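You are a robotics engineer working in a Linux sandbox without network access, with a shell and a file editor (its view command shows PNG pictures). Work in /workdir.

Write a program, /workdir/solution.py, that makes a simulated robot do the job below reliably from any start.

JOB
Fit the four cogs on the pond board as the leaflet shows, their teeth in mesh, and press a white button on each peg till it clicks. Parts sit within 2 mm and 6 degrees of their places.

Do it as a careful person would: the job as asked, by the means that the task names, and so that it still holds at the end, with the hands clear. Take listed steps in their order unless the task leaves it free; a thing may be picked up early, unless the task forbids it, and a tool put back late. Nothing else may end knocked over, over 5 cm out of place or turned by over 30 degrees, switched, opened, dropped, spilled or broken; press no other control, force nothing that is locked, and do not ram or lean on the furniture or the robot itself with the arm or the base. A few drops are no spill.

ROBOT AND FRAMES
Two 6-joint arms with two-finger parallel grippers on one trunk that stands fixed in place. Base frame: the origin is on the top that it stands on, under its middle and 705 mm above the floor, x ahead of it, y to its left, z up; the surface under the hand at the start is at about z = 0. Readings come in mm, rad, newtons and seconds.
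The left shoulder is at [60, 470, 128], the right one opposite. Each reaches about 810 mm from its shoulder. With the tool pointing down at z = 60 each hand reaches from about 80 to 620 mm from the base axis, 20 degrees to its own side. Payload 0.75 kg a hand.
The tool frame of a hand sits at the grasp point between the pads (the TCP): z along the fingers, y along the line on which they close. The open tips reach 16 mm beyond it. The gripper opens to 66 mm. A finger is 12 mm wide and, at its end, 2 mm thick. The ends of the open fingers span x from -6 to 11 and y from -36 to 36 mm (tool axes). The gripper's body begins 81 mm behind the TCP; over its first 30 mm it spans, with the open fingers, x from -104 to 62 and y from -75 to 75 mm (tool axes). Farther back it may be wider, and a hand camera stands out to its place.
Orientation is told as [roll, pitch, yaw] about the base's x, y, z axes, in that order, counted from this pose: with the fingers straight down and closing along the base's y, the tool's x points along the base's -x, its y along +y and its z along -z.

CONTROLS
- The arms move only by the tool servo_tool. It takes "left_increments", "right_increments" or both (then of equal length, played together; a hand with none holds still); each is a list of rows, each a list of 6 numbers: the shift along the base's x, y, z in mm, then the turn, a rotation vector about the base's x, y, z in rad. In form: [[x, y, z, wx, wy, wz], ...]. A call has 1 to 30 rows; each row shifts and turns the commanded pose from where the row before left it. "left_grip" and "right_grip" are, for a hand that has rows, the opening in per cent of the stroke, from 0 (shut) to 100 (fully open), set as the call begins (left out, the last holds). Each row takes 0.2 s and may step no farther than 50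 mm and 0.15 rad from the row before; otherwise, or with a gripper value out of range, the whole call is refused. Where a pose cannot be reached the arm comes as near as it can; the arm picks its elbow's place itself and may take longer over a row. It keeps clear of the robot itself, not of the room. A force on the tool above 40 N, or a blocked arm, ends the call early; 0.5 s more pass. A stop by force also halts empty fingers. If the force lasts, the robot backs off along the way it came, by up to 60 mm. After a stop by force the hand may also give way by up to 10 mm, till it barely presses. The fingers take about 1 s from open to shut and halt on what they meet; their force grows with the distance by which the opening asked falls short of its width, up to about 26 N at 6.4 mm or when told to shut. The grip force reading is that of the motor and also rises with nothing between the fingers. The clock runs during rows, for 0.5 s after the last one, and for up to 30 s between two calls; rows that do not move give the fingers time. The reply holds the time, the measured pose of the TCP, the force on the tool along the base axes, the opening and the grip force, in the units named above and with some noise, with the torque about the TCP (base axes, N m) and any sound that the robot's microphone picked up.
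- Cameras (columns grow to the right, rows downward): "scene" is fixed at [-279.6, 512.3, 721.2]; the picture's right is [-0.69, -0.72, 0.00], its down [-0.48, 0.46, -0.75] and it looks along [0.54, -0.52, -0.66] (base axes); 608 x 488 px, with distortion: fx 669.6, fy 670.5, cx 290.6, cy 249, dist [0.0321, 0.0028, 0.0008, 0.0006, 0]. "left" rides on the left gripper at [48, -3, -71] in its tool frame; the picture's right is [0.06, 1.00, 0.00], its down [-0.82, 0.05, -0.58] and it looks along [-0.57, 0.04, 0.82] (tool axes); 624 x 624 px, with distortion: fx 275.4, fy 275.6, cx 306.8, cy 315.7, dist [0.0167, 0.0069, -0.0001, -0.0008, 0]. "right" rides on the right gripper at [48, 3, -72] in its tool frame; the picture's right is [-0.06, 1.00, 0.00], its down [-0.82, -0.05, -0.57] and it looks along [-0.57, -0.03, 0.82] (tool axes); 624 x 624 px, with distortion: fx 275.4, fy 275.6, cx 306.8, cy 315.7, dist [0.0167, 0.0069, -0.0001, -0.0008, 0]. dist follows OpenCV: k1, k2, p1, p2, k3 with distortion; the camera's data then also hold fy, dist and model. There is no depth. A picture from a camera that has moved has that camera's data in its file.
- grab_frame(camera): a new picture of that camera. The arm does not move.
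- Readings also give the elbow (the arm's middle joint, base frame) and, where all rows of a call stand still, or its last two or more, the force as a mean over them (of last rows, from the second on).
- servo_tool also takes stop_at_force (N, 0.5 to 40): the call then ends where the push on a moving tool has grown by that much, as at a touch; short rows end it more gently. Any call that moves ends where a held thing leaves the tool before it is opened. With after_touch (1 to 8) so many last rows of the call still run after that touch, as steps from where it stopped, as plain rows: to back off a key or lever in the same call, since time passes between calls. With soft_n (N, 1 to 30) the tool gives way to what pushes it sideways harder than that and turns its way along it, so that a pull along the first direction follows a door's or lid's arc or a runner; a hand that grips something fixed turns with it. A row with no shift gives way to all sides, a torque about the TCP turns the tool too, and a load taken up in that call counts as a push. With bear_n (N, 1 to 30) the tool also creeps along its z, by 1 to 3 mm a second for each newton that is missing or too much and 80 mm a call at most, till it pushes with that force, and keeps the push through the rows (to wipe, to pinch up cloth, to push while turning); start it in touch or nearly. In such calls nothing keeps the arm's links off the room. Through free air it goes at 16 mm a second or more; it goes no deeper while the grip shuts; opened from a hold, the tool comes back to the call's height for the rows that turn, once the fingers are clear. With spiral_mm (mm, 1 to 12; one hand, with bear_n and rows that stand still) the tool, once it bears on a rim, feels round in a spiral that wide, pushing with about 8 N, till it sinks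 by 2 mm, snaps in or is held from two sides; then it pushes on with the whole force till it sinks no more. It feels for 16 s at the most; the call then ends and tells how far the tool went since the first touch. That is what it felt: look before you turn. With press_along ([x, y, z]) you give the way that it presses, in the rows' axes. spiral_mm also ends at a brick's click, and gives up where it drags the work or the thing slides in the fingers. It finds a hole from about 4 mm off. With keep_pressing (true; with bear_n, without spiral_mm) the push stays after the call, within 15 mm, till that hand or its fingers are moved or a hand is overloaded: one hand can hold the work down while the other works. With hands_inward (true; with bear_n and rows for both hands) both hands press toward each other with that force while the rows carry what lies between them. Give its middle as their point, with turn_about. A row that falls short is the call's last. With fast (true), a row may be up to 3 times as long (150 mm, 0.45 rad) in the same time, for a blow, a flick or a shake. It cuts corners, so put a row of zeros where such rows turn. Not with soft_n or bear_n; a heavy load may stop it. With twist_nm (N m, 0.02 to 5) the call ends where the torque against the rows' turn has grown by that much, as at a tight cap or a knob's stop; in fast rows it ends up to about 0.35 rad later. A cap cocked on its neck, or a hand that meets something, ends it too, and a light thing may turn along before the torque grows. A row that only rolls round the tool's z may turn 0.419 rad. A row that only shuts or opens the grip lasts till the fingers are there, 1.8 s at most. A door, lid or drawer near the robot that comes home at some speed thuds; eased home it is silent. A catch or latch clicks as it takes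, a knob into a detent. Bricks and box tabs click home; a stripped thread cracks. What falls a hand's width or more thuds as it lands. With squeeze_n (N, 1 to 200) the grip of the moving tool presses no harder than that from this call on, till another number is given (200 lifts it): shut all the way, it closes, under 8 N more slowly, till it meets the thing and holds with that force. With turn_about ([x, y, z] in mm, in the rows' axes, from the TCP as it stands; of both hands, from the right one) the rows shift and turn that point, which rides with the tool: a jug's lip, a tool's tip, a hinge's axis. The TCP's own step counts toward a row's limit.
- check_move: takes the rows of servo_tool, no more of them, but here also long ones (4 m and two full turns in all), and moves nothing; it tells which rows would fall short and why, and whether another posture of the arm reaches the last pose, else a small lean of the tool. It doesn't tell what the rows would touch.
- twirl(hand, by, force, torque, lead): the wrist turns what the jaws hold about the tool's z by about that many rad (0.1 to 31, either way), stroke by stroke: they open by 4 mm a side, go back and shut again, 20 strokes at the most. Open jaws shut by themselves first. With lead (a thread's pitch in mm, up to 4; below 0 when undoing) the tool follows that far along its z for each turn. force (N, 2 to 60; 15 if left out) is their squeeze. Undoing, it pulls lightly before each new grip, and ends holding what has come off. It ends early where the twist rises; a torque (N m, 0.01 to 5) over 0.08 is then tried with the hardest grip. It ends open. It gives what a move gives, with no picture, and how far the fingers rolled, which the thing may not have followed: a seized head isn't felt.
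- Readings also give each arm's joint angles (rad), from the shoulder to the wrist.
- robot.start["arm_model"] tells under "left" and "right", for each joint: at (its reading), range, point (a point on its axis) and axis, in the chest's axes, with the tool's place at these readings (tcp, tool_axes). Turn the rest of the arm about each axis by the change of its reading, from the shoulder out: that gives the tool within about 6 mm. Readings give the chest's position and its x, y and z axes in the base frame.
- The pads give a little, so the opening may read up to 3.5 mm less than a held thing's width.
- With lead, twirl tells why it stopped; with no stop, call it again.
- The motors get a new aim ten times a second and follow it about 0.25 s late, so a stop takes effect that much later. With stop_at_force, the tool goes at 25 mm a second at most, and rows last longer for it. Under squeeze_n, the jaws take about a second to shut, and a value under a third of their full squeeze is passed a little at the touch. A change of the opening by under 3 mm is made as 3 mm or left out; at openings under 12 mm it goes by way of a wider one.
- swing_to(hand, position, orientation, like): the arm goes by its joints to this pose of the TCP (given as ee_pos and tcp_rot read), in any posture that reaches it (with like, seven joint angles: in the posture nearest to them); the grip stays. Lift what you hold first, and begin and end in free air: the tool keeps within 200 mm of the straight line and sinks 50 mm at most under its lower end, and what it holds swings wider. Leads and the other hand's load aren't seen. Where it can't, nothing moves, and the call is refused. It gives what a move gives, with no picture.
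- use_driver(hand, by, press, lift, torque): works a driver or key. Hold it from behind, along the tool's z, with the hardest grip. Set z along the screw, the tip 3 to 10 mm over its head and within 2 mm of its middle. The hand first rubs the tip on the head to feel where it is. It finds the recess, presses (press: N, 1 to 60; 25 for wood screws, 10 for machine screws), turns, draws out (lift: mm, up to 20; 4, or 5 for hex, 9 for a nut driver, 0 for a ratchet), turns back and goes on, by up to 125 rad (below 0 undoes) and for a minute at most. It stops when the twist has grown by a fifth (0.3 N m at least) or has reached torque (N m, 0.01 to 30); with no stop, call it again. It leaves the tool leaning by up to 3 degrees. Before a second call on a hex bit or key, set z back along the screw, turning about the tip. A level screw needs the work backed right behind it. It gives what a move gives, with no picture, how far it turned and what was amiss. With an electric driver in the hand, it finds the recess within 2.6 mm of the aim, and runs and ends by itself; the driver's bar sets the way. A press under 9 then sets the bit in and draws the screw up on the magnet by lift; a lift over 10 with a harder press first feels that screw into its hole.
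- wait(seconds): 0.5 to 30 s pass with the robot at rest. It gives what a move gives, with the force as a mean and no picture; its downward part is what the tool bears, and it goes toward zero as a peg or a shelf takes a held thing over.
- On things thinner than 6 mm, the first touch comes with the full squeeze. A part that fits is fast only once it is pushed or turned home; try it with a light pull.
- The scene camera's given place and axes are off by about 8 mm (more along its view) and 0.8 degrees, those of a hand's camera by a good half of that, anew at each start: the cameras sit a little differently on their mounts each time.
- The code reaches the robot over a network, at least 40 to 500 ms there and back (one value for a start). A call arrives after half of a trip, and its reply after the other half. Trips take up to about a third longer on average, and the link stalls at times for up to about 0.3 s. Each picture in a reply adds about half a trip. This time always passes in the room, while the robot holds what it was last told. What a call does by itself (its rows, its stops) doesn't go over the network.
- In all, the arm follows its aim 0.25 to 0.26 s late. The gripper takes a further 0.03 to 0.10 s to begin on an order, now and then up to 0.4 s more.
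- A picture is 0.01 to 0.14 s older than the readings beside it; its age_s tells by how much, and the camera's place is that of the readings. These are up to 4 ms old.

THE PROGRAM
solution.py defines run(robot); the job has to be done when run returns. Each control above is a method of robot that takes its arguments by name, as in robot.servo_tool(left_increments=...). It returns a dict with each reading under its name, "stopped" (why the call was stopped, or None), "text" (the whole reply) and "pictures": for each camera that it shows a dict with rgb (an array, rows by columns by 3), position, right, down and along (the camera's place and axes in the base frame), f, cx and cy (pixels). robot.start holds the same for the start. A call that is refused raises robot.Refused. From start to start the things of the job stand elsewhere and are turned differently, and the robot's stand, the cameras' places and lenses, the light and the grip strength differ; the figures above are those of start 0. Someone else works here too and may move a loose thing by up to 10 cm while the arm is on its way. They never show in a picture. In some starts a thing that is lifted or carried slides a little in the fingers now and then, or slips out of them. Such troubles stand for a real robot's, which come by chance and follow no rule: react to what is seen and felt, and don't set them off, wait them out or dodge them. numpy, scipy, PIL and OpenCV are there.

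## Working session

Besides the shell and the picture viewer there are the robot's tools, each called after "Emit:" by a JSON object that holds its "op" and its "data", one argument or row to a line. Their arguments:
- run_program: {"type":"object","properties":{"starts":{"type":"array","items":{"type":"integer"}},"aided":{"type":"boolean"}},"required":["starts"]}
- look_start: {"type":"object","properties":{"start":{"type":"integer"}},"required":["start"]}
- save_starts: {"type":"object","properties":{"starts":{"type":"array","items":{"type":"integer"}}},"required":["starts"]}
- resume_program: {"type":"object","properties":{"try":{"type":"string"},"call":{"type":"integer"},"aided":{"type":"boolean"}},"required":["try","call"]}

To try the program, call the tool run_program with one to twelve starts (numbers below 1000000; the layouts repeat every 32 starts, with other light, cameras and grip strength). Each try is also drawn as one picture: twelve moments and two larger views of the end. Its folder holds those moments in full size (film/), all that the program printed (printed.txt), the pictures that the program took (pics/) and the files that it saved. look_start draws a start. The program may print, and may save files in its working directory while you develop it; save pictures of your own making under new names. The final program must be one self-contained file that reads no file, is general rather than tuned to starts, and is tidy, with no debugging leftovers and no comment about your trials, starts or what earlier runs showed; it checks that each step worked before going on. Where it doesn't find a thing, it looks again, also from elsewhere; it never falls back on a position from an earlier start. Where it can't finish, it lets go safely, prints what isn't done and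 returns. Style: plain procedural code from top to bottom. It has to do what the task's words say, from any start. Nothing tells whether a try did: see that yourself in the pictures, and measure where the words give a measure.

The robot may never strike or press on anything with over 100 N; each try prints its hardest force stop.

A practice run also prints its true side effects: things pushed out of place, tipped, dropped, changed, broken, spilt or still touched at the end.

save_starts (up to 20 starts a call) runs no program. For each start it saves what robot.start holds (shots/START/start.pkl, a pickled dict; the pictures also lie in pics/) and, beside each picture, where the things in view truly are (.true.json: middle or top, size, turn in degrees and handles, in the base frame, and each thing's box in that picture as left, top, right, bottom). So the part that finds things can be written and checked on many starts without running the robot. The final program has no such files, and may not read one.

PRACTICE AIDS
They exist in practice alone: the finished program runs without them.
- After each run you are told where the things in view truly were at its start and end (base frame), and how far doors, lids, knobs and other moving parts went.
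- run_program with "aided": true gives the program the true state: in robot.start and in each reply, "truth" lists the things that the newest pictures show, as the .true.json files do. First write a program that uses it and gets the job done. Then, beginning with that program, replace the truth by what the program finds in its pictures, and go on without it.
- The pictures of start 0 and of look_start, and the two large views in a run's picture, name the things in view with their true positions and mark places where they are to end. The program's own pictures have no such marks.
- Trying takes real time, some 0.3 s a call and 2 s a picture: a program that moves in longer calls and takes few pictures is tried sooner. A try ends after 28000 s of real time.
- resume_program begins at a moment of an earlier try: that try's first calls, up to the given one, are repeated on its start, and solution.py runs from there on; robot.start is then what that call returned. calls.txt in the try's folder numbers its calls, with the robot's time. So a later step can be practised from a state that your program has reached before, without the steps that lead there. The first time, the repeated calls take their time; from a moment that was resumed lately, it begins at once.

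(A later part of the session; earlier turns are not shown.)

```bash
cd /workdir && cat src/a_geom.py
```

```text
"""Fits the four cogs onto the pond board in the leaflet's order, then presses a white button home on each peg.

Each arm is first calibrated by the board's print and by its own fingers, as its hand camera sees them. Every part
is then found, gripped and lowered onto its peg under that camera, by fitting its outline to the pictures.
A step that does not work raises Trouble: the part is then put back or sought anew, and the step is done again.

Lengths are in mm and angles in rad. A pose is a 4 x 4 matrix.
"""
from itertools import product
from types import SimpleNamespace

import cv2
import numpy as np
from scipy.ndimage import gaussian_filter1d
from scipy.spatial.transform import Rotation

# The toy. The board's frame lies on its top, in the middle of the pond, with x toward the pink fish's end.
BOARD_TOP = 18.0
POND = np.array([101.0, 68.27])  # half its length and width
FISH = np.array([[-80.3, 51.54], [-28.13, -57.3], [68.56, -50.56]])
PEGS = {"red": np.array([-54.27, -8.21]), "yellow": np.array([-5.9, 22.0]),  # in the leaflet's order
        "blue": np.array([26.86, -14.41]), "green": np.array([60.93, 26.16])}
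PEG_TOP, PEG_SHOULDER, WASHER = 34.0, 25.5, 1.0  # heights above the board
BUTTON_SEAT, BUTTON_TOP = 27.0, 45.7  # of a button that sits loose on its peg
TEETH = {"red": 18, "yellow": 10, "blue": 14, "green": 12}
CRANK = 26.0  # from the red cog's axis
GRIP_WIDTHS = {**dict.fromkeys(TEETH, 20.6), "white": 17.0}  # as read with the part in the fingers
WOOD_TINT, POND_TINT = (0.12, -0.3), (-0.17, 0.06)

# The robot.
JOINTS = [0, 1, 3, 4, 5, 6]  # those of the readings that move
WRIST, REACH = 200.0, 594.0  # from the tool's point to the wrist, and from there to the shoulder at most
LINK = 303.0  # the length of the upper arm, and of the forearm
STIFFNESS = np.array([43, 265, 227, 10, 37, 10]) * 1000.0  # of the joints, in N mm for each rad
STROKE = 66.0
FINGER_END = 15.6
FINGER_SHAPE = np.array([[10.1, 0, 15.6], [-0.4, 0, 15.6], [21, 31, -45], [-21, 2, -45]])
GRIPPER_BODY = np.array([[x, y, -81] for x in (-104, -20, 62) for y in (-75, 0, 75)])
DOWN = np.diag([-1.0, 1.0, -1.0])
TRAVEL = 108.0  # the tool's height at which a held part clears the pegs
LEANS = np.radians(np.arange(-40, 41, 5))


class Trouble(Exception):
    """A step did not work."""


# ---------------------------------------------------------------- poses

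def pose(rotation=np.eye(3), place=(0, 0, 0)):
    m = np.eye(4)
    m[:3, :3], m[:3, 3] = rotation, place
    return m


def turn(vector):
    return Rotation.from_rotvec(vector).as_matrix()


def spin(angle):
    return turn([0, 0, angle])


def twist(six):
    return pose(turn(six[3:]), six[:3])


def inverse(m):
    return pose(m[:3, :3].T, -m[:3, :3].T @ m[:3, 3])


def apply(m, points):
    return np.asarray(points, float) @ m[:3, :3].T + m[:3, 3]


def between(a, b):
    """The shift and the turn, in base axes, that take pose a to pose b."""
    return np.r_[b[:3, 3] - a[:3, 3], Rotation.from_matrix(b[:3, :3] @ a[:3, :3].T).as_rotvec()]


def moved(m, six):
    return pose(turn(six[3:]) @ m[:3, :3], m[:3, 3] + six[:3])


def raised(m, height):
    return pose(m[:3, :3], m[:3, 3] + [0, 0, height])


def hand_pose(place, yaw=0.0, pitch=0.0):
    return pose(spin(yaw) @ turn([0, pitch, 0]) @ DOWN, place)


def leaned(place, way, angle):
    """A frame at this place whose z axis leans by this angle toward this bearing."""
    return pose(spin(way) @ turn([0, angle, 0]), place)


def heading(m):
    """The yaw of a flat thing or of a hand, both told by their y axis."""
    return np.arctan2(-m[0, 1], m[1, 1])


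def tilt_of(m):
    return np.arccos(np.clip(m[2, 2], -1, 1))


def wrap(angle, period=2 * np.pi):
    return (angle + period / 2) % period - period / 2


def length(vector):
    return float(np.linalg.norm(vector))


def least_squares(residuals, x):
    for _ in range(4):
        r = residuals(x)
        slope = np.stack([(residuals(x + 1e-5 * e) - r) / 1e-5 for e in np.eye(len(x))], 1)
        x = x - np.linalg.lstsq(slope, r, rcond=None)[0]
    return x


# ---------------------------------------------------------------- the arm's kinematics

def kinematics(arm, q):
    """The tool's pose and the Jacobian at the joint angles q."""
    m, axes, points = np.eye(4), [], []
    for axis, point, r in zip(arm.axes, arm.points, turn(arm.axes * (q - arm.q_model)[:, None])):
        axes.append(m[:3, :3] @ axis)
        points.append(apply(m, point))
        m = m @ pose(r, point - r @ point)
    m = m @ arm.tool_model
    return m, np.r_[np.cross(axes, m[:3, 3] - np.array(points)).T, np.array(axes).T]


def tool_at(arm, q):
    return kinematics(arm, q)[0]


def joints_for(arm, goal, q):
    for _ in range(25):
        m, jacobian = kinematics(arm, q)
        change = np.linalg.lstsq(jacobian, between(m, goal), rcond=None)[0]
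        q = np.clip(q + change * min(1, 0.25 / (np.abs(change).max() + 1e-9)), *arm.limits)
        if np.abs(change).max() < 1e-5:
            break
    return q


def tool(arm):
    """Where the tool truly is, as well as the calibration knows."""
    return tool_at(arm, arm.q + arm.offsets)


def camera_pose(picture):
    axes = np.c_[picture["right"], picture["down"], picture["along"]]
    return pose(Rotation.from_matrix(axes).as_matrix(), picture["position"])


def make_arm(robot, name):
    start = robot.start
    model = start["arm_model"][name]
    chest = pose(Rotation.from_matrix(np.array(start["chest axes"]).T).as_matrix(), start["chest position"])
    axes = np.array(model["axis"])[JOINTS] @ chest[:3, :3].T
    arm = SimpleNamespace(
        robot=robot, name=name, axes=axes / np.linalg.norm(axes, axis=1)[:, None],
        points=apply(chest, np.array(model["point"])[JOINTS]), q_model=np.array(model["at"])[JOINTS],
        tool_model=chest @ pose(Rotation.from_matrix(np.array(model["tool_axes"]).T).as_matrix(), model["tcp"]),
        limits=np.array(model["range"])[JOINTS].T,
        q=np.array(start[name + "_joint angles"])[JOINTS], width=start[name + "_gripper_width"],
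        offsets=np.zeros(6),  # the true joint angles less those that are read
        lead=np.zeros(6), going=np.zeros(6),  # how far each joint's aim leads it, and which way it last went
        board=None,  # the board's pose as this arm sees it
        taken_at=None,  # where the part in the fingers was taken
        clear_spot=None,  # a place that a cog has left free
        blocked=[],  # the yaws at which grasps of the present part have failed
        handicap=0,  # grows each time the present part is out of reach
        clicked=False)
    arm.limits[0, 2] = 0.3  # keeps the elbow short of straight
    arm.mount_told = inverse(arm.tool_model) @ camera_pose(start["pictures"][name])
    arm.mount, arm.gains = arm.mount_told, first_gains(start["pictures"][name])
    return arm


# ---------------------------------------------------------------- moving

def play(arm, q):
    """How far each joint's aim has to lead it before it moves. The load of the outstretched arm adds to it."""
    radius = length(tool_at(arm, q)[:2, 3] - arm.points[1, :2])
    return np.array([2.0, 7 + 0.025 * radius, 4.5 + 0.007 * radius, 2.5, 2.5, 2.5]) / 1000


def listen(arm, reply):
    arm.clicked |= "snap" in str(reply.get("heard"))


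def send(arm, rows, grip=None, **options):
    options[arm.name + "_increments"] = [[float(v) for v in row] for row in rows]
    if grip is not None:
        options[arm.name + "_grip"] = float(np.clip(100 * grip / STROKE, 0, 100))
    try:
        reply = arm.robot.servo_tool(**options)
    except arm.robot.Refused as refusal:
        raise Trouble(f"a move was refused ({refusal})") from refusal
    arm.reply = reply  #DEV
    read = pose(Rotation.from_euler("xyz", reply[arm.name + "_tcp_rot"]).as_matrix() @ DOWN,
                reply[arm.name + "_ee_pos"])
    arm.q = joints_for(arm, read, np.array(reply[arm.name + "_joint angles"])[JOINTS])
    arm.width = reply[arm.name + "_gripper_width"]
    listen(arm, reply)
    return reply


def move(arm, goal, pace=25.0, grip=None, touching=False, **options):
    """One straight move. Each joint's aim leads it by its play, so that friction holds none back.

    What a free move falls short by is put down to sag, and the next one makes up for it. What a touching
    move falls short by is not, so that the push does not build up."""
    start = tool(arm)
    way = between(start, goal)
    count = int(np.ceil(max(length(way[:3]) / pace, length(way[3:]) / 0.1, 1)))
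    shares = np.r_[np.arange(1, count) / count, 1 - 0.25 / count, 1] if count > 2 else np.arange(1, count + 1) / count
    q = first = arm.q
    lead, path = arm.lead, q + arm.offsets
    aim, rows = tool_at(arm, q + lead), []
    for share in shares:
        path = joints_for(arm, moved(start, way * share), path)
        change = path - arm.offsets - q
        going = np.abs(change) > 0.0004
        q, lead = np.where(going, q + change, q), np.where(going, np.sign(change) * play(arm, q), lead)
        step = between(aim, tool_at(arm, q + lead))
        parts = int(np.ceil(max(length(step[:3]) / 48, length(step[3:]) / 0.14, 1)))
        rows += [step / parts] * parts
        aim = tool_at(arm, q + lead)
    rows.append(np.zeros(6))
    for k in range(0, len(rows), 30):
        reply = send(arm, rows[k:k + 30], grip, **options)
        if reply["stopped"]:
            break
    arm.lead, arm.going = q + lead - arm.q, np.sign(lead)
    if reply["stopped"]:
        arm.lead = np.zeros(6)
    elif not touching:
        arm.lead = np.where((arm.q - first) * np.sign(lead) > 0.003, lead,
                            np.clip(arm.lead, -play(arm, q), play(arm, q)))
    return reply


def settle(arm, goal, within, height_within, **options):
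    """Moves, and corrects till the readings agree with the goal. Tells whether the way was free."""
    for _ in range(5):
        reply = move(arm, goal, **options)
        miss = between(tool(arm), goal)
        note('settle', length(reply[arm.name + "_ft_force"]))  #DEV
        if reply["stopped"] or length(reply[arm.name + "_ft_force"]) > 22:
            return False
        if length(miss[:2]) < within and abs(miss[2]) < height_within and length(miss[3:]) < 0.01 * within:
            break
    return True


def creep(arm, point, way, push=0.0):
    """Shifts a point of the tool a little, and adds to its downward push, in N.

    The shift is made by the waist, the shoulder and the wrist's pitch alone, so that fewer joints stick and slip.
    The push is shared out among the joints so that it does not drive the point sideways."""
    m, jacobian = kinematics(arm, arm.q + arm.offsets)
    slopes = jacobian[:3] + np.cross(jacobian[3:].T, m[:3, :3] @ point).T
    change = np.zeros(6)
    change[[0, 1, 4]] = np.linalg.solve(slopes[:, [0, 1, 4]], way)
    change[np.abs(change) * np.linalg.norm(slopes, axis=0) < 0.15] = 0
    change[1] *= way[2] != 0
    going = np.where(change == 0, arm.going, np.sign(change))
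    change += 0.8 * (going - arm.going) * play(arm, arm.q) - push * slopes[2] / STIFFNESS
    aim = arm.q + arm.lead
    reply = send(arm, [between(tool_at(arm, aim), tool_at(arm, aim + change)), np.zeros(6)])
    arm.lead, arm.going = aim + change - arm.q, going
    if reply["stopped"]:
        arm.lead = np.zeros(6)
    return reply


def relax(arm):
    """Brings the joints' aims back to where the joints are, which takes any push off."""
    send(arm, [between(tool_at(arm, arm.q + arm.lead), tool_at(arm, arm.q)) / 3] * 3)
    arm.lead, arm.going = np.zeros(6), np.zeros(6)


def set_grip(arm, opening, rows=3):
    return send(arm, [np.zeros(6)] * rows, opening)
```

```bash
cd /workdir && cat src/b_board.py src/c_parts.py
```

```text
# ---------------------------------------------------------------- pictures

def make_view(picture, camera, gains=1.0):
    rgb = (picture["rgb"] * gains).astype(np.float32)
    return SimpleNamespace(picture=picture, rgb=rgb, camera=camera, size=np.array(rgb.shape[1::-1]),
                           clear=np.ones(rgb.shape[:2], np.uint8))


def hand_view(arm, picture):
    """A hand's picture, with its camera's calibrated pose and a mask of what the fingers hide."""
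    q = joints_for(arm, camera_pose(picture) @ inverse(arm.mount_told), arm.q)
    hand = tool_at(arm, q + arm.offsets)
    view = make_view(picture, hand @ arm.mount, arm.gains)
    view.q, view.tool = q, hand
    for side in (-1, 1):
        corners = project(view, hand, (FINGER_SHAPE + [0, arm.width / 2, 0]) * [1, side, 1])
        corners = np.vstack([corners, view.size * [(1 + side) / 2, 1]]).astype(np.int32)
        cv2.fillConvexPoly(view.clear, cv2.convexHull(corners), 0)
    view.clear = cv2.erode(view.clear, np.ones((5, 5)))
    return view


def look(arm):
    reply = arm.robot.grab_frame(camera=arm.name)
    listen(arm, reply)
    view = hand_view(arm, reply["pictures"][arm.name])
    seen(arm, view)  #DEV
    return view


def project(view, m, points):
    """The pixels of points given in the frame m. What lies far outside the view lands off the picture."""
    p, picture = apply(inverse(view.camera) @ m, points), view.picture
    depth = np.maximum(p[..., 2], 1.0)
    x, y = np.clip(p[..., 0] / depth, -2, 2), np.clip(p[..., 1] / depth, -2, 2)
    k1, k2, p1, p2, k3 = picture.get("dist", np.zeros(5))
    r = x * x + y * y
    gain = 1 + r * (k1 + r * (k2 + r * k3))
    return np.stack([picture["cx"] + picture["f"] * (x * gain + 2 * p1 * x * y + p2 * (r + 2 * x * x)),
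                     picture["cy"] + picture.get("fy", picture["f"])
                     * (y * gain + 2 * p2 * x * y + p1 * (r + 2 * y * y))], -1)


def sample(image, pixels):
    pixels = pixels.astype(np.float32)
    return cv2.remap(image, pixels[..., 0], pixels[..., 1], cv2.INTER_LINEAR)


def in_picture(view, pixels, margin=5):
    inside = ((pixels > margin) & (pixels < view.size - 1 - margin)).all(-1)
    column, row = np.clip(pixels, 0, view.size - 1).astype(int).T
    return inside & (view.clear[row, column] > 0)


def tint(colour):
    """How red and how blue a colour is, each as the log of its ratio to green."""
    r, g, b = np.log(np.moveaxis(colour, -1, 0) + 3)
    return r - g, b - g


def balance(colours, true_tint):
    """The gains that give these colours their true tint."""
    red, blue = np.array(true_tint) - np.median(tint(colours), axis=1)
    return np.exp([red, 0, blue])


def first_gains(picture):
    """A first white balance, from the wood that covers most of the top."""
    colours, x, _ = plan_view(make_view(picture, camera_pose(picture)), 10.0, 4.0)
    return balance(colours[(colours.max(-1) > 45) & (x < 420)], WOOD_TINT)


def normals(view, m, points, tangents):
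    """Pixels and normals of an edge. The normals point to the left of the tangents, as the picture is seen."""
    pixels = project(view, m, points)
    along = project(view, m, points + 0.1 * tangents) - pixels
    return pixels, np.c_[along[:, 1], -along[:, 0]] / (np.linalg.norm(along, axis=1)[:, None] + 1e-12)


def scan(view, pixels, across, reach):
    """The colours along each normal, at steps of half a pixel."""
    steps = np.arange(-reach - 5, reach + 5.1, 0.5)
    line = pixels[:, None] + steps[:, None] * across[:, None]
    side = 0.7 * across[:, None, ::-1] * [1, -1]
    return (sample(view.rgb, line - side) + sample(view.rgb, line + side)) / 2


def strongest(response, colours):
    """The offset and height of each scan's peak, and the colours just before and after it."""
    rows, middle = np.arange(len(response)), response.shape[1] // 2
    k = 10 + response[:, 10:-10].argmax(1)
    a, b, c = response[rows, k - 1], response[rows, k], response[rows, k + 1]
    offset = (k - middle + np.clip(0.5 * (a - c) / np.minimum(a - 2 * b + c, -1e-9), -1, 1)) / 2
    return offset, np.where((b >= a) & (b >= c), b, 0), colours[rows, k - 6], colours[rows, k + 6]


def rise(signal):
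    return gaussian_filter1d(signal, 2, axis=1, order=1)


def fit(view, m, edges, reaches, prior=None, spread=(50, 50, 50, 0.5, 0.5, 0.5), least=15):
    """Fits a pose to the edges that edges(view, m, reach) finds. Gives it, and how many edge points agree."""
    prior, weight, agreeing = m if prior is None else prior, 0.5 / np.array(spread), 0
    for reach in reaches:
        points, found, across = edges(view, m, reach)
        if len(points) < least:
            return m, 0
        for _ in range(2):
            def misses(six):
                return ((project(view, m @ twist(six), points) - found) * across).sum(1)
            miss = misses(np.zeros(6))
            slope = np.stack([(misses(1e-4 * e) - miss) / 1e-4 for e in np.eye(6)], 1)
            trust = 1 / (1 + (miss / (reach / 4)) ** 2)
            drift = between(np.eye(4), inverse(prior) @ m)
            m = m @ twist(-np.linalg.solve(slope.T @ (slope * trust[:, None]) + np.diag(weight ** 2),
                                           slope.T @ (trust * miss) + weight ** 2 * drift))
        agreeing = int((np.abs(miss) < 0.7).sum())
    return m, agreeing


# ---------------------------------------------------------------- the board

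def board_print():
    """Points and tangents of the pond's rim (kind 0), its waves (1) and its fish (2 orange, 3 pink)."""
    lines = []
    for corner, way in (((1, -1), (0, 1)), ((1, 1), (-1, 0)), ((-1, 1), (0, -1)), ((-1, -1), (1, 0))):
        share = np.linspace(0.03, 1.97, 70)[:, None]
        lines.append((POND * (corner + share * way), np.tile(way, (70, 1)), 0))
    x = np.linspace(-97, 97, 130)
    for k in range(5):
        angle = 0.1884 * x + 0.986 - 1.005 * k
        lines.append((np.c_[x, 25.843 * k - 51.873 + 2.417 * np.sin(angle)],
                      np.c_[np.ones(130), 0.455 * np.cos(angle)], 1))
    angle = np.radians(np.linspace(35, 325, 24))
    for fish, kind in zip(FISH, (2, 2, 3)):
        lines.append((fish + np.c_[7.93 * np.cos(angle), 4.78 * np.sin(angle)],
                      np.c_[-7.93 * np.sin(angle), 4.78 * np.cos(angle)], kind))
    points, tangents = (np.pad(np.vstack([line[k] for line in lines]), ((0, 0), (0, 1))) for k in (0, 1))
    return points, -tangents, np.concatenate([[kind] * len(p) for p, _, kind in lines])


BOARD_PRINT = board_print()


def is_pond(colour):
    red, blue = tint(colour)
    return (red < -0.06) & (red > -0.5) & (blue > -0.1) & (blue < 0.28) & (colour[..., 1] > 30)


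def board_edges(view, m, reach):
    """Points of the board's print, the pixels within reach at which they show, and the edges' normals there."""
    points, tangents, kind = BOARD_PRINT
    pixels, across = normals(view, m, points, tangents)
    colours = scan(view, pixels, across, reach)
    step = rise(colours)
    line = 20 * gaussian_filter1d(colours[..., 0], 3, axis=1, order=2)
    response = np.choose(kind[:, None], [-step[..., 2], line, step[..., 2], step[..., 1]])
    response /= gaussian_filter1d(colours[..., 1], 4, axis=1) + 5
    offset, height, inner, outer = strongest(response, colours)
    good = np.choose(kind, [is_pond(inner) & (outer[:, 0] > 1.05 * outer[:, 2]), is_pond(inner) & is_pond(outer),
                            is_pond(outer) & (inner[:, 0] > 1.5 * inner[:, 2]),
                            is_pond(outer) & (inner[:, 0] > 1.15 * inner[:, 1])])
    good &= (height > 0.02) & in_picture(view, pixels, reach + 4)
    return points[good], (pixels + offset[:, None] * across)[good], across[good]


def plan_view(view, height, cell):
    """The picture laid onto a level plane: its colours, and the x and y of each cell."""
    x, y = np.meshgrid(np.arange(20, 560, cell), np.arange(-420, 640, cell))
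    pixels = project(view, np.eye(4), np.stack([x, y, np.full(x.shape, height)], -1))
    return sample(cv2.GaussianBlur(view.rgb, (0, 0), 1), pixels), x, y


def find_board(view):
    """Searches the whole picture for the board. Gives its pose and how many edge points agree."""
    colours, x, y = plan_view(view, BOARD_TOP, 4.0)
    votes = np.where(is_pond(colours), 1, np.where(colours.max(-1) > 45, -1, 0)).astype(np.float32)
    u, v = np.meshgrid(np.arange(-144, 145, 4.0), np.arange(-144, 145, 4.0))
    tries = []
    for yaw in np.radians(np.arange(0, 180, 4)):
        outside = (np.abs(np.stack([u, v], -1) @ spin(yaw)[:2, :2]) - POND).max(-1)
        stencil = np.where(outside < 0, 1, np.where(outside < 20, -1, 0)).astype(np.float32)
        score = cv2.filter2D(votes, -1, stencil, borderType=cv2.BORDER_CONSTANT)
        tries.append((score.max(), yaw, x.flat[score.argmax()], y.flat[score.argmax()]))
    _, yaw, *place = max(tries)
    fits = [fit(view, pose(spin(yaw + flip), [*place, BOARD_TOP]), board_edges, (14, 10, 7, 5, 3, 2, 2))
            for flip in (0, np.pi)]
    return max(fits, key=lambda result: result[1])


def track_board(arm, view, least):
    """Brings the arm's idea of the board up to date if this many edge points agree, and tells whether they do."""
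    spread = (10, 10, 0.3, 0.001, 0.001, 0.1)
    m, agreeing = fit(view, arm.board, board_edges, (10, 6, 4, 2, 2), spread=spread)
    if agreeing < 350 or length(between(arm.board, m)[:2]) > 4:
        other, count = find_board(view)
        if count > 1.15 * agreeing + 30 and other[2, 2] > 0.998 and abs(wrap(heading(other) - heading(m))) < 1.5:
            level = pose(spin(heading(other)), [*other[:2, 3], BOARD_TOP])
            m, agreeing = fit(view, level, board_edges, (6, 4, 2, 2), spread=spread)
    note('board', agreeing, between(arm.board, m) * [1, 1, 1, 57, 57, 57])  #DEV
    if agreeing >= least:
        arm.board = m
    return agreeing >= least


# ---------------------------------------------------------------- the fingers and the calibration

def finger_edges(view, m, reach):
    """The outline of the open fingers' ends. With a long reach, each finger is sought as a whole."""
    corners = np.array([[13.77, 10.35, -5], [10.1, 0, 15.55], [-0.4, 0, 15.58], [-6.35, 1.56, -2]])
    share = np.linspace(0.15, 0.85, 12)[:, None]
    results = []
    for side in (-1, 1):
        ends = (corners + [0, STROKE / 2, 0]) * [1, side, 1]
        points = np.vstack([a + share * (b - a) for a, b in zip(ends, ends[1:])])
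        pixels, across = normals(view, m, points, -side * np.repeat(np.diff(ends, axis=0), 12, 0))
        if reach > 5:
            shifts = np.mgrid[-35:36, -35:36].reshape(2, -1).T[:, None]
            light = cv2.GaussianBlur(np.log(view.rgb.mean(2) + 15), (0, 0), 1.2)
            contrast = sample(light, pixels + shifts + 2.5 * across) - sample(light, pixels + shifts - 2.5 * across)
            pixels = pixels + shifts[np.clip(contrast, -0.3, 0.3).sum(1).argmax()]
        colours = scan(view, pixels, across, min(reach, 3))
        offset, height, _, _ = strongest(rise(colours.mean(2)), colours)
        results.append([part[height > 1.5] for part in (points, pixels + offset[:, None] * across, across)])
    return [np.vstack(parts) for parts in zip(*results)]


def calibrate(arm, views, boards):
    """Finds the camera's mount from the fingers, and the joints' offsets from several views of the board."""
    blend = make_view(views[0].picture, arm.mount_told)
    blend.rgb = np.mean([view.rgb for view in views], 0)
    fingers, agreeing = fit(blend, np.eye(4), finger_edges, (30, 30, 3, 2, 2), spread=(8, 8, 8, 0.01, 0.01, 0.01))
    points, found, across = finger_edges(blend, fingers, 2)
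    keep = np.abs(((project(blend, fingers, points) - found) * across).sum(1)) < 0.7
    sights = [inverse(view.camera) @ board for view, board in zip(views, boards)]

    def unpack(x):
        return x[:6], arm.mount_told @ twist(x[6:12]), pose(spin(x[14]), [x[12], x[13], BOARD_TOP])

    def residuals(x):
        offsets, blend.camera, board = unpack(x)
        gaps = [between(board, tool_at(arm, view.q + offsets) @ blend.camera @ m) for view, m in zip(views, sights)]
        tips = ((project(blend, np.eye(4), points) - found) * across).sum(1)[keep]
        return np.r_[(np.array(gaps) / [0.5, 0.5, 0.5, 0.002, 0.002, 0.002]).ravel(), tips / 4,
                     offsets / 0.03, x[6:9] / 5, x[9:12] / 0.008]

    x = least_squares(residuals, np.r_[np.zeros(12), boards[0][:2, 3], heading(boards[0])])
    worst = np.abs(residuals(x)[:6 * len(views)]).max()
    note('calib', arm.name, 'fingers', agreeing, 'worst', worst, 'offs', np.degrees(x[:6]), 'dX', x[6:9], np.degrees(x[9:12]), 'board', x[12:14], np.degrees(x[14]), 'fing', between(np.eye(4), inverse(arm.mount_told) @ inverse(fingers) @ arm.mount_told)[:3])  #DEV
    if agreeing < 35 or worst > 5:
        return False
    arm.offsets, arm.mount, arm.board = unpack(x)
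    return True


# ---------------------------------------------------------------- the cogs and the buttons

def ring(radius, height, count=40):
    angle = np.arange(count) * 2 * np.pi / count
    return np.c_[radius * np.cos(angle), radius * np.sin(angle), np.full(count, height)]


def part_shape(kind):
    """The corners of the convex bodies that make up a part. Its frame lies in the middle of its foot."""
    if kind == "white":
        profile = (9.15, 0), (9.15, 12.3), (8.5, 13.6), (7.4, 14.9), (4.9, 16.8), (1.5, 18)
        return [np.vstack([ring(radius, height) for radius, height in profile])]
    pitch = 2.0 * TEETH[kind]
    tooth = np.array([[pitch + out, side * half * share, z]
                      for out, half in ((-5.3, 2.85), (-0.25, 2.76), (3.5, 0.78))
                      for side in (-1, 1) for z, share in ((0, 0.32), (1.83, 1), (7.2, 1), (9, 0.32))])
    disc = np.vstack([ring(pitch - 4.35, 0, 72), ring(pitch - 4.35, 9, 72)])
    hub = np.vstack([ring(10.8, 8), ring(10.8, 23), ring(9.8, 24)])
    return [disc, hub] + [tooth @ spin(2 * np.pi * k / TEETH[kind]).T for k in range(TEETH[kind])]


SHAPES = {kind: part_shape(kind) for kind in [*TEETH, "white"]}


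def has_colour(kind, colour):
    red, blue = tint(colour)
    if kind == "red":
        return (red > 0.6) & (red - blue > 0.6) & (blue > -0.75)
    if kind == "yellow":
        return (blue < -0.75) & (red > -0.1) & (red < 0.5)
    if kind == "blue":
        return (blue - red > 0.6) & (blue > 0.15)
    if kind == "green":
        return (red < -0.4) & (blue < -0.25)
    return (blue - red > -0.55) & (blue - red < 0.3) & (np.abs(red + blue) < 0.4) & (colour[..., 1] > 15)


def colour_mask(view, kind):
    """The pixels of a part's colour. White is what is clearly less warm than the wood around it."""
    colours = cv2.GaussianBlur(view.rgb, (0, 0), 1.2)
    mask = has_colour(kind, colours)
    if kind == "white":
        red, blue = tint(colours)
        cool = np.clip(128 + 100 * (blue - red), 0, 255).astype(np.uint8)
        around = np.minimum(cv2.medianBlur(cool, 151), 100)
        mask &= (cool > around + 14) & (red > -0.09)
    return cv2.morphologyEx(mask.astype(np.uint8) & view.clear, cv2.MORPH_OPEN, np.ones((3, 3)))


def silhouette(view, m, kind):
    """The part's mask in the picture, and the corners of each of its bodies' outlines."""
    mask, outlines = np.zeros_like(view.clear), []
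    for body in SHAPES[kind]:
        pixels = project(view, m, body)
        hull = cv2.convexHull(pixels.astype(np.float32), returnPoints=False).ravel()
        cv2.fillConvexPoly(mask, np.round(16 * pixels[hull]).astype(np.int32), 1, shift=4)
        outlines.append(np.c_[body, pixels][np.r_[hull, hull[0]]])
    return mask, outlines


def part_outline(view, m, kind):
    """Points on the part's outline where the fingers do not hide it, with their pixels and outward normals."""
    mask, outlines = silhouette(view, m, kind)
    rows = []
    for corners in outlines:
        sides = np.diff(corners, axis=0)
        ends = np.r_[0, np.cumsum(np.linalg.norm(sides[:, 3:], axis=1) + 1e-9)]
        way = np.arange(0, ends[-1], 1.5 if kind == "white" else 2.5)
        k = np.searchsorted(ends, way, side="right") - 1
        sides = sides[k] / np.diff(ends)[k, None]
        rows.append(np.c_[corners[k] + (way - ends[k])[:, None] * sides, sides[:, 4], -sides[:, 3]])
    rows = np.vstack(rows)
    for gap in (1.6, 4):
        rows = rows[in_picture(view, rows[:, 3:5] + gap * rows[:, 5:]) & in_picture(view, rows[:, 3:5])]
        column, row = np.round(rows[:, 3:5] + gap * rows[:, 5:]).astype(int).T
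        rows = rows[mask[row, column] == 0]
    return rows[:, :3], rows[:, 3:5], rows[:, 5:]


def part_edges(kind):
    """The edge finder for a part of this kind: it seeks the border of the part's colour across its outline."""
    def edges(view, m, reach):
        points, pixels, across = part_outline(view, m, kind)
        if len(points) == 0:
            return points, pixels, across
        colours = scan(view, pixels, across, reach)
        own = has_colour(kind, gaussian_filter1d(colours, 1.5, axis=1))
        step = rise(45 * (colours / 100) ** 2.2 if kind == "white" else colours)
        border = np.roll(own, 5, 1) & (kind == "white" or ~np.roll(own, -5, 1))
        response = np.linalg.norm(step - 0.7 * step.mean(2, keepdims=True), axis=2)
        offset, height, _, _ = strongest(response * border, colours)
        good = height > (0.4 if kind == "white" else 0.6)
        return points[good], (pixels + offset[:, None] * across)[good], across[good]
    return edges


def fit_part(view, kind, m, reaches, spread):
    """Fits a part near m. Gives its pose and the share of its outline that the picture bears out."""
    m, agreeing = fit(view, m, part_edges(kind), reaches, spread=spread, least=10)
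    return m, agreeing / max(len(part_outline(view, m, kind)[0]), 30)


def ground_point(view, pixel, height):
    """The point at this height that the pixel shows, or None."""
    picture = view.picture
    ray = view.camera[:3, :3] @ [*((pixel - [picture["cx"], picture["cy"]]) / picture["f"]), 1]
    return view.camera[:3, 3] + ray * (height - view.camera[2, 3]) / ray[2] if ray[2] < -0.2 else None


def overlap(view, kind, m, blob):
    mask = silhouette(view, m, kind)[0] & view.clear
    return cv2.countNonZero(mask & blob) / cv2.countNonZero(mask | blob)


def centre_on(view, kind, m, blob, any_height=False):
    """Slides a part along the top, and if asked along the line of sight, till its outline covers the blob."""
    aim = cv2.moments(blob)
    for _ in range(3):
        has = cv2.moments(silhouette(view, m, kind)[0] & view.clear)
        if not has["m00"]:
            break
        slope = project(view, pose(place=m[:3, 3]), np.eye(3)[:2]) - project(view, m, np.zeros(3))
        shift = [aim[key] / aim["m00"] - has[key] / has["m00"] for key in ("m10", "m01")]
        farther = (np.sqrt(has["m00"] / aim["m00"]) - 1) * (apply(m, [0, 0, 9]) - view.camera[:3, 3])
        along = np.r_[np.linalg.pinv(slope.T) @ shift, 0]
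        m = pose(m[:3, :3], m[:3, 3] + along + any_height * farther)
    return m


def turn_to_crank(view, m):
    """Turns the red cog's frame by whole teeth, so that its x axis points at the crank."""
    turns = [m @ pose(spin(2 * np.pi * k / TEETH["red"])) for k in range(TEETH["red"])]
    crank = np.vstack([ring(2.5, z, 8) + [CRANK, 0, 0] for z in (12, 16, 20, 24)])
    pixels = np.array([project(view, turned, crank) for turned in turns])
    pale = ~has_colour("red", sample(view.rgb, pixels)) & in_picture(view, pixels.reshape(-1, 2)).reshape(-1, 32)
    return turns[pale.sum(1).argmax()]


def fit_to_blob(view, kind, m, blob, any_way=False):
    """Fits a part to the edges around a blob. Gives a score from 0 to 1, and the pose."""
    if kind == "white":
        spread = (8, 8, 8, 0.2, 0.2, 0.001) if any_way else (20, 20, 0.7, 0.001, 0.001, 0.001)
        m, share = fit_part(view, kind, m, (5, 4, 3, 2, 2), spread)
        return share * overlap(view, kind, m, blob), m
    spread = (20, 20, 20, 0.3, 0.3, 1) if any_way else (20, 20, 20, 0.03, 0.03, 1)
    turns = [m @ pose(spin(2 * np.pi * step / 4 / TEETH[kind])) for step in range(4)]
    m = max((fit_part(view, kind, turned, (6, 4, 3), spread) for turned in turns), key=lambda result: result[1])[0]
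    m, share = fit_part(view, kind, m, (4, 3, 2, 2), spread)
    return share, m


def hole_evidence(view, kind, m):
    """Above zero if the part's hole shows where this pose puts it, below zero if it should and does not."""
    sight = apply(inverse(m), view.camera[:3, 3])
    facing = sight[2] / length(sight)
    if kind == "white" and facing > 0:
        return 0.0
    hole, rim = (sample(view.rgb, project(view, m, ring(radius, 24 * (facing > 0), 16))[None])[0]
                 for radius in (1.2, 7))
    steps = np.maximum(rim - hole.mean(0), 0) if kind == "white" else rim - hole.mean(0)
    contrast = np.sort(np.linalg.norm(steps, axis=1))[1] / (length(rim.mean(0)) + 5)
    return (min(6 * contrast, 1) - 0.4) * min(2 * abs(facing), 1)


def standing_part(view, kind, place, blob):
    """The fit, if any, of a part that stands upright on a tray or on the top."""
    m = centre_on(view, kind, pose(place=[*place[:2], 6]), blob)
    return [fit_to_blob(view, kind, m, blob)] if overlap(view, kind, m, blob) > 0.4 else []


def above_top(view, kind, m):
    """The pose, slid toward the camera as far as it reaches below the top."""
    sight = view.camera[:3, 3] - m[:3, 3]
    return pose(m[:3, :3], m[:3, 3] - sight / sight[2] * min(apply(m, np.vstack(SHAPES[kind]))[:, 2].min(), 0))


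def fallen_part(view, kind, place, blob):
    """The best fit, if any, among all the ways in which a part may come to rest after a fall."""
    if not 0.3 < blob.sum() / max(silhouette(view, pose(place=place), kind)[0].sum(), 1) < 3:
        return []
    tilts = (90, 125, 162) if kind == "white" else (20, 45, 133)
    leans = [np.eye(3), DOWN] + [leaned(place, k * np.pi / 6, np.radians(t))[:3, :3] for t in tilts for k in range(12)]
    guesses = [centre_on(view, kind, pose(lean, place - 9 * lean[:, 2]), blob, True) for lean in leans]
    guesses[2:] = sorted(guesses[2:], key=lambda m: -overlap(view, kind, m, blob))
    fits = [fit_to_blob(view, kind, m, blob, True) for m in guesses[:13] if overlap(view, kind, m, blob) > 0.55]
    fits = [f for f in fits + standing_part(view, kind, place, blob) if -15 < apply(f[1], [0, 0, 9])[2] < 70]
    fits.sort(key=lambda f: f[0] + 0.3 * hole_evidence(view, kind, f[1]) + 0.05 * (f[1][2, 2] > 0.99))
    return [(score, above_top(view, kind, m)) for score, m in fits[-1:]]


def find_parts(view, kind, fallen):
    """All parts of this kind in the picture, as (score, pose)."""
    _, labels, stats, centres = cv2.connectedComponentsWithStats(colour_mask(view, kind))
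    results = []
    for k in np.flatnonzero(stats[1:, cv2.CC_STAT_AREA] > 60) + 1:
        place = ground_point(view, centres[k], 14.0)
        if place is not None and 60 < place[0] < 500 and abs(place[1]) < 640:
            results += (fallen_part if fallen else standing_part)(view, kind, place, (labels == k).astype(np.uint8))
    return [(score, turn_to_crank(view, m) if kind == "red" else m) for score, m in results]
```

```bash
cd /workdir && cat src/x_drop.py src/x_resume.py src/z_dev.py res.sh build.sh dev/rs.sh; ls runs | tail -30; cat dev/sum.py
```

```text
import random as _random
_move, _pick = move, pick
_DROP = {'at': None, 'n': {}}
def pick(job, arm, kind, peg, place):
    r = _pick(job, arm, kind, peg, place)
    key = (kind, peg)
    _DROP['at'] = None
    if not job.troubles and _random.random() < 0.5:
        _DROP['at'] = _random.choice([_random.random(), _random.uniform(0.6, 1), _random.uniform(0.75, 1)])
        _DROP['kind'] = kind
    return r
def move(arm, goal, *a, **k):
    way = between(tool(arm), goal)
    if _DROP['at'] is not None and arm.taken_at is not None and length(way[:2]) > 60:
        f, _DROP['at'] = _DROP['at'], None
        _move(arm, moved(tool(arm), way * f), *a, **k)
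        send(arm, [np.r_[way[:3] / length(way[:3]) * 12 * (0.1 < f < 0.8), 0, 0, 0]] * 3, 40)
        r = set_grip(arm, 0, 6)
        kind = _DROP['kind']
        arm.robot.grab_frame(camera='scene')
        T = [t for t in _REC[0].log[-1][2].get('truth', []) if t['name'] == ('peg button' if kind == 'white' else kind + ' cog')]
        note('DROP', kind, round(f, 2), [(t['centre'], t['tilt']) for t in T if t['centre'][2] < 52])
        return dict(r, stopped='dropped')
    return _move(arm, goal, *a, **k)
_true_up = true_up
def true_up(job, kind, angle):
    if kind == 'red':
        k = _random.choice(list(PEGS))
        inspect(job, job.arm, k, k)
        note('SPOIL', k)
        turn_cog(job, k, job.angles[k] + 0.15)
    return _true_up(job, kind, angle)


import pickle,base64
def run(robot):
    arms=[SimpleNamespace(**a) for a in pickle.loads(base64.b64decode(b'gASVxw4AAAAAAABdlCh9lCiMBG5hbWWUjARsZWZ0lIwEYXhlc5SMFm51bXB5Ll9jb3JlLm11bHRpYXJyYXmUjAxfcmVjb25zdHJ1Y3SUk5SMBW51bXB5lIwHbmRhcnJheZSTlEsAhZRDAWKUh5RSlChLAUsGSwOGlGgIjAVkdHlwZZSTlIwCZjiUiYiHlFKUKEsDjAE8lE5OTkr/////Sv////9LAHSUYolDkAAAAAAAAAAAAAAAAAAAAAAAAAAAAADwv59sdE8cZOg/KucSDtO25D8AAAAAAAAAAJ9sdE8cZOg/KucSDtO25D8AAAAAAAAAAM/smweEOOS/EbaEyXnQ5z+UkCp0QrbLvw9/Zit0ZOg/vrrGk2u25D8mB4s8jjYav74QQDUyFX0/WLr5rlbLgL/F8wmfhP/vP5R0lGKMBnBvaW50c5RoB2gKSwCFlGgMh5RSlChLAUsGSwOGlGgUiUOQMzMzMzPzTUAAAAAAAGB9QGZmZmZmBlRAMzMzMzPzTUAAAAAAAGB9QDMzMzMzA2BAmpmZmZnZXEAzMzMzM0t5QDQzMzMzW3pAmpmZmZk5bkCamZmZmflvQAAAAAAAEH1AAAAAAAAQc0DNzMzMzKxmQDQzMzMza35AMzMzMzMDc0CamZmZmclmQGZmZmZm3ndAlHSUYowHcV9tb2RlbJRoB2gKSwCFlGgMh5RSlChLAUsGhZRoFIlDMFzJjo1AvOs/OC140VeQtj+W58HdWTv0P4CfceFASCY/Brth26LM/D+2Z5YEqKnrP5R0lGKMCnRvb2xfbW9kZWyUaAdoCksAhZRoDIeUUpQoSwFLBEsEhpRoFIlDgKpBggjT/++/w2Ef7ZOkWj+jDPhmi/t5v5mZmZmZ+XJAXV6M8SzKWT96dZjOtv/vP3sc0w7TzYA/MzMzMzPjZkARiAihTQl6PxOQiEZ/yIA/xIm7NY//778AAAAAAPBxQAAAAAAAAAAAAAAAAAAAAAAAAAAAAAAAAAAAAAAAAPA/lHSUYowGbGltaXRzlGgHaApLAIWUaAyHlFKUKEsBSwJLBoaUaBSIQ2CQiCmRRG8IwJCIKZFEbwhAQpWaPdAK/b9crKjBNIzzPzMzMzMzM9M/X3tmSYDaCECQiCmRRG8IwJCIKZFEbwhAw2SqYFRS/b/Wc9L7xpcBQJCIKZFEbwjAkIgpkURvCECUdJRijAFxlGgHaApLAIWUaAyHlFKUKEsBSwaFlGgUiUMwWETj9H1t4z/QsKn/SJWcP/hdKAvlKwFAE8blySnBsL8q166/vcvrP7CNvPkHH9s/lHSUYowFd2lkdGiUR0A0szMzMzMzjAdvZmZzZXRzlGgHaApLAIWUaAyHlFKUKEsBSwaFlGgUiUMwgI8Qr83Sdz5E/zG0pJpmP5ZIhVINBH+/61CZPv9gkD9JxEQuIbWBP5f/wR8kyaE/lHSUYowEbGVhZJRoB2gKSwCFlGgMh5RSlChLAUsGhZRoFIlDMABWP+h4MWC/DD8yOul7j78rw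dHn7gh8v3sUrkfhemQ/exSuR+F6ZD97FK5H4Xpkv5R0lGKMBWdvaW5nlGgHaApLAIWUaAyHlFKUKEsBSwaFlGgUiUMwAAAAAAAA8L8AAAAAAADwvwAAAAAAAPC/AAAAAAAA8D8AAAAAAADwPwAAAAAAAPC/lHSUYowFYm9hcmSUaAdoCksAhZRoDIeUUpQoSwFLBEsEhpRoFIlDgLhfw7P6IcA/osKjhKm+7z/6WRyJ1dlaPyCTtT08BXVAMo2esqm+77+kZeQQDiLAP7jwSuP9yFa/FSbC2sGKQ0D3Jc+M1/xZv8JXlHbWw1e/0XXdJ/v/7z+ZkcUus3kyQAAAAAAAAAAAAAAAAAAAAAAAAAAAAAAAAAAAAAAAAPA/lHSUYowIdGFrZW5fYXSUaAdoCksAhZRoDIeUUpQoSwFLBEsEhpRoFIlDgPtivZBKVO+/QxPe7GZexj9mc74sXMe6P2KuEKSCP3VAnGkkFZQ1xj9uF6yQ6oHvPy70ysXQd5W/ePtay2PQcUDaMnGK9E27v6ppQXXKdWO/EUjfWD/R779wrCalPRlBQAAAAAAAAAAAAAAAAAAAAAAAAAAAAAAAAAAAAAAAAPA/lHSUYowKY2xlYXJfc3BvdJRoB2gKSwCFlGgMh5RSlChLAUsDhZRoFIlDGMJaxp0THHVArjS/r9XVcUAe/EeN9kQaQJR0lGKMB2Jsb2NrZWSUXZSMCGhhbmRpY2FwlEsAjAdjbGlja2VklImMCm1vdW50X3RvbGSUaAdoCksAhZRoDIeUUpQoSwFLBEsEhpRoFIlDgF6huKJxtq4/ZmhNdQIj6r+/FbPN01zivyxOm/Ot30dAL1Xoqj7x7z8O0BuxsWWpPzEUNb+sRqE/QK5H/KdTCsBqMrYPXKNNPyismgHxZOK/Dtq7XlUv6j+0N0Dui85RwAAAAAAAAAAAAAAAAAAAAAAAAAAAAAAAAAAAAAAAAPA/lHSUYowFbW91bnSUaAdoCksAhZRoDIeUUpQoSwFLBEsEhpRoFIlDgGtfp4auobA/WzVRfHM46r8FeKVarzniv8utVk60RkhAenFgfXfu7z+WQyRvW32tP4zfcYg4tJ8/GunHkfLCFsDKhjah83N+PwPa2EEtQOK/wOqG/rxI6j/Y5zwjtc1RwAAAAAAAAAAAAAAAAAAAAAAAAAAAAAAAAAAAAAAAAPA/lHSUYowFZ2FpbnOUaAdoCksAhZRoDIeUUpQoSwFLA4WUaBSJQxiuj9aIrgDwPwAAAAAAAPA/EkkwR5AV8T+UdJRidX2UKGgCjAVyaWdodJRoBGgHaApLAIWUaAyHlFKUKEsBSwZLA4aUaBSJQ5AAAAAAAAAAAAAAAAAAAAAAAAAAAAAA8D+a8SL91qvpvxVhhinJGuM/AAAAAAAAAACa8SL91qvpvxVhhinJGuM/AAAAAAAAAADslxC0tpXiP2pdi6fE+Og/6VrtoU2rzT9OrRWfNK3pv2qyUMvxGOM/hXzsCa99TT9werDUnG6Cv9mOeE0MgYW/WcHQcjf/77+UdJRiaBloB2gKSwCFlGgMh5RSlChLAUsGSwOGlGgUiUOQMzMzMzPzTUAAAAAAAGB9wGZmZmZmBlRAMzMzMzPzTUAAAAAAAGB9wDMzMzMzA2BAAAAAAAAwZUDNzMzMzCx0wMzMzMzMTHdAmZmZmZnZcUBmZmZmZtZkwJqZmZmZMXpAMzMzMzN7dUBmZmZmZiZWwMzMzMzMpHtAzMzMzMxsdUDNzMzMzGxWwJqZmZmZGXVAlHSUYmggaAdoCksAhZRoDIeUUpQoSwFLBoWUaBSJQzAKSzygbMrtP5+wxAPKptw/2/l+arx07D+nIhXGFoJMP7hYUYNpGP0/HsTOFDqv7T+UdJRiaCdoB2gKSwCFlGgMh5RSlChLAUsESwSGlGgUiUOA+K+r+bD/778r34pT6rJnv8ZB2TBFw4C/AAAAAABgdUCPgSbcVv5mv1w6wd2D/+8/EG37HEyHhb/NzMzMzKxWwPaPLsf10oA/ioiudwt7hb+yCP3fRf/vvzMzMzMzU25AAAAAAAAAAAAAAAAAAAAAAAAAAAAAAAAAAAAAAAAA8D+UdJRiaC5oB2gKSwCFlGgMh5RSlChLAUsCSwaGlGgUiENgkIgpkURvCMCQiCmRRG8IQEKVmj3QCv2/XKyowTSM8z8zMzMzMzPTP197ZkmA2ghAkIgpkURvCMCQiCmRRG8IQMNkqmBUUv2/1nPS+8aXAUCQiCmRRG8IwJCIKZFEbwhAlHSUYmg1aAdoCksAhZRoDIeUUpQoSwFLBoWUaBSJQzBnyrSupKrwP9NV5MwS0ug/GVg1b64c5D/Ma3prFbGtP8K/SFrUovs/NDuwShgL4j+UdJRiaDxHQFCGZmZmZmZoP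WgHaApLAIWUaAyHlFKUKEsBSwaFlGgUiUMw4LdJ2xVloT54cqTGGAtdPzttx2AD32a/lK8xv3/Sq78mHR5C91p/P0g9C0F3NW0/lHSUYmhEaAdoCksAhZRoDIeUUpQoSwFLBoWUaBSJQzD8qfHSTWJgP8f+eaBzQJU/KyAfLlgagb97FK5H4Xpkv3sUrkfhemQ/exSuR+F6ZD+UdJRiaEtoB2gKSwCFlGgMh5RSlChLAUsGhZRoFIlDMAAAAAAAAPA/AAAAAAAA8D8AAAAAAADwvwAAAAAAAPC/AAAAAAAA8D8AAAAAAADwP5R0lGJoUmgHaApLAIWUaAyHlFKUKEsBSwRLBIaUaBSJQ4C80Xeb5Ia9P5nvw/NQye8/DhT63bY4Wz8kqPySJZh1QE5nHyVOye+/jxfFWh6HvT8MsBvUdp5hvyf4MUUXQ0FA8cUvd0ASY7/SNmCVt/lWv21wREH4/+8/dH8Ky222MkAAAAAAAAAAAAAAAAAAAAAAAAAAAAAAAAAAAAAAAADwP5R0lGJoWU5oYGgHaApLAIWUaAyHlFKUKEsBSwOFlGgUiUMYlupkoHHWdECValu9la9kwAUko6N2kB1AlHSUYmhnXZRoaUsAaGqJaGtoB2gKSwCFlGgMh5RSlChLAUsESwSGlGgUiUOAzOPb+tCHrr9KsF/NVyLqv7qlVWkUXuK/8CXrhS7xR0A78ec+a/HvPxVd4YyNsai//Prd0u71ob8AIeRl5ZkIQApvSmvsp08/w4Usqdhm4r+y43GN/i3qP952xQqzD1LAAAAAAAAAAAAAAAAAAAAAAAAAAAAAAAAAAAAAAAAA8D+UdJRiaHJoB2gKSwCFlGgMh5RSlChLAUsESwSGlGgUiUOAVWEH0pkXsb8sxy/5/xjqv4I6AyHsZOK/MFECnRnQSUCgz3Etb+3vP/g+bU7eaK6/de4mR50woL90DhW7DaH5v8T/cZn9GoG/CSClpYtr4r/GlUgUWCrqP1LDMb2XjVPAAAAAAAAAAAAAAAAAAAAAAAAAAAAAAAAAAAAAAAAA8D+UdJRiaHloB2gKSwCFlGgMh5RSlChLAUsDhZRoFIlDGD6XoVf9ne8/AAAAAAAA8D9/vmQX6mzxP5R0lGJ1ZS4='))]
    for a in arms:
        a.robot,a.handicap,a.blocked=robot,0,[]
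        a.lead=np.zeros(6); a.q=np.array(robot.start[a.name+'_joint angles'])[JOINTS]; a.width=robot.start[a.name+'_gripper_width']
    job=SimpleNamespace(arms=arms,arm=[a for a in arms if a.name=='left'][0],sightings=[],done=['red', 'yellow', 'blue'],buttoned=[],trued=[],angles={},kind='green',peg=None,troubles=0,reached_peg=False,dropped=True,wary=True)
    for k in job.done: job.angles[k]=meshing_angle(job.angles,k)
    let_go(job.arm); note_sightings(job,job.arm,look(job.arm))
    try: print(install(job,'green',['green'] if 'green'!='white' else [p for p in PEGS if p not in job.buttoned]))
    except Trouble as t: print('FAILED',t)
    clear_hands(job)


import pickle as _pk
import sys as _sys,builtins as _b
_REC=[None]; _OUT=[_sys.stdout]
def print(*a,**k):
    _b.print(*a,**k)
    if not k and _OUT[0] is not _sys.stdout: _b.print(*a,file=_OUT[0],flush=True)
np.set_printoptions(linewidth=220,suppress=True,precision=2)
def note(*a):
    r=_REC[0]
    print(f"[{len(r.log)-1 if r else ''}]",*[round(float(x),2) if isinstance(x,(float,np.floating)) else x for x in a],file=_OUT[0],flush=True)
class _Rec:
    def __init__(s,robot):
        s._r=robot; s.start=robot.start; s.Refused=robot.Refused; s.log=[('start',{},robot.start)]; s.keep=[]
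    def __getattr__(s,name):
        f=getattr(s._r,name)
        def g(**kw):
            r=f(**kw); s.log.append((name,kw,r))
            if r.get('stopped'): note('STOPPED',r['stopped'])
            for l in r['text'].split('\n'):
                if not l.startswith(('t:','left','right','chest','taken','stops so far')): note('TEXT',l)
            return r
        return g
def tr(arm,place):
    r=_REC[0].log[-1][2]
    bs=[t for t in r.get('truth',[]) if 'button' in t['name']]
    if not bs: return ''
    t=min(bs,key=lambda t:np.linalg.norm(np.array(t['centre'])-place))
    return f"T z{t['centre'][2]:.0f} t{t['tilt']}"
def keep(*a):
    if _REC[0]: _REC[0].keep.append((len(_REC[0].log)-1,)+a)
def seen(arm,view): keep('view',arm.name,{k:v for k,v in vars(arm).items() if k not in('robot','reply')})
_run=run
def run(robot):
    _REC[0]=r=_Rec(robot); _OUT[0]=open('notes.txt','w')
    try: _run(r)
    finally: _pk.dump((r.log,r.keep),open('log.pkl','wb'))
#!/bin/bash
# usage: res.sh run call arm kind "done list" "buttoned list"
cd /workdir
python3 - "$@" <<'P'
import sys,pickle,base64,zlib
run,call,name,kind,done,butt=sys.argv[1:7]; call=int(call)
log,kp=pickle.load(open(f'runs/{run}/log.pkl','rb'))
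arms=[[k for k in kp if k[1]=='view' and k[0]<=call and k[2]==n][-1][3] for n in('left','right')]
open('src/x_resume.py','w').write(f'''

import pickle,base64
def run(robot):
    arms=[SimpleNamespace(**a) for a in pickle.loads(base64.b64decode({base64.b64encode(pickle.dumps(arms))!r}))]
    for a in arms:
        a.robot,a.handicap,a.blocked=robot,0,[]
        a.lead=np.zeros(6); a.q=np.array(robot.start[a.name+'_joint angles'])[JOINTS]; a.width=robot.start[a.name+'_gripper_width']
    job=SimpleNamespace(arms=arms,arm=[a for a in arms if a.name=={name!r}][0],sightings=[],done={done.split()!r},buttoned={butt.split()!r},trued=[],angles={{}},kind={kind!r},peg=None,troubles=0,reached_peg=False,dropped=True,wary=True)
    for k in job.done: job.angles[k]=meshing_angle(job.angles,k)
    let_go(job.arm); note_sightings(job,job.arm,look(job.arm))
    try: print(install(job,{kind!r},[{kind!r}] if {kind!r}!='white' else [p for p in PEGS if p not in job.buttoned]))
    except Trouble as t: print('FAILED',t)
    clear_hands(job)
''')
P
./mk.sh src/x_resume.py
#!/bin/bash
# usage: build.sh part... ; joins the parts into solution.py
cd /workdir; cat "$@" > solution.py; python3 -m py_compile solution.py
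#!/bin/bash
grep -v "\] board\|\] settle\|\] held\|\] lag\|\] gap\|\] near\|\] press\|TEXT\|parts .* \[\]$" $(ls -d /workdir/runs/* | tail -1)/notes.txt | grep -v "parts \(${1:-xx}\)" | cut -c1-170
020_start303
020_start304
020_start305
020_start306
020_start307
020_start308
020_start309
020_start310
020_start311
021_start312
021_start313
021_start314
021_start315
021_start316
021_start317
021_start318
021_start319
021_start320
021_start321
021_start322
021_start323
022_start324
022_start325
022_start326
022_start327
022_start328
022_start329
023_start325
024_start214
025_start329
import sys,pickle,re,glob
import numpy as np
for run in sorted(sum([glob.glob('runs/%s*'%a) for a in sys.argv[1:]],[])):
    txt=re.sub(' +',' ',open(run+('/notes.txt' if glob.glob(run+'/notes.txt') else '/printed.txt')).read())
    L=txt.split('\n')
    print('##',run[5:],'snaps',txt.count('heard: snap'),'retries',txt.count('RETRY'),'nopress',txt.count('PRESSED False'),'pitches',[int(float(x)) for x in re.findall(r'plan \[ ?\S+ (\S+)',txt) if float(x)!=0])
    for l in L:
        if l and (not l.startswith('[') or 'STOPPED' in l or ('TEXT' in l and 'snap' not in l)): print('    ',l[:200])
```

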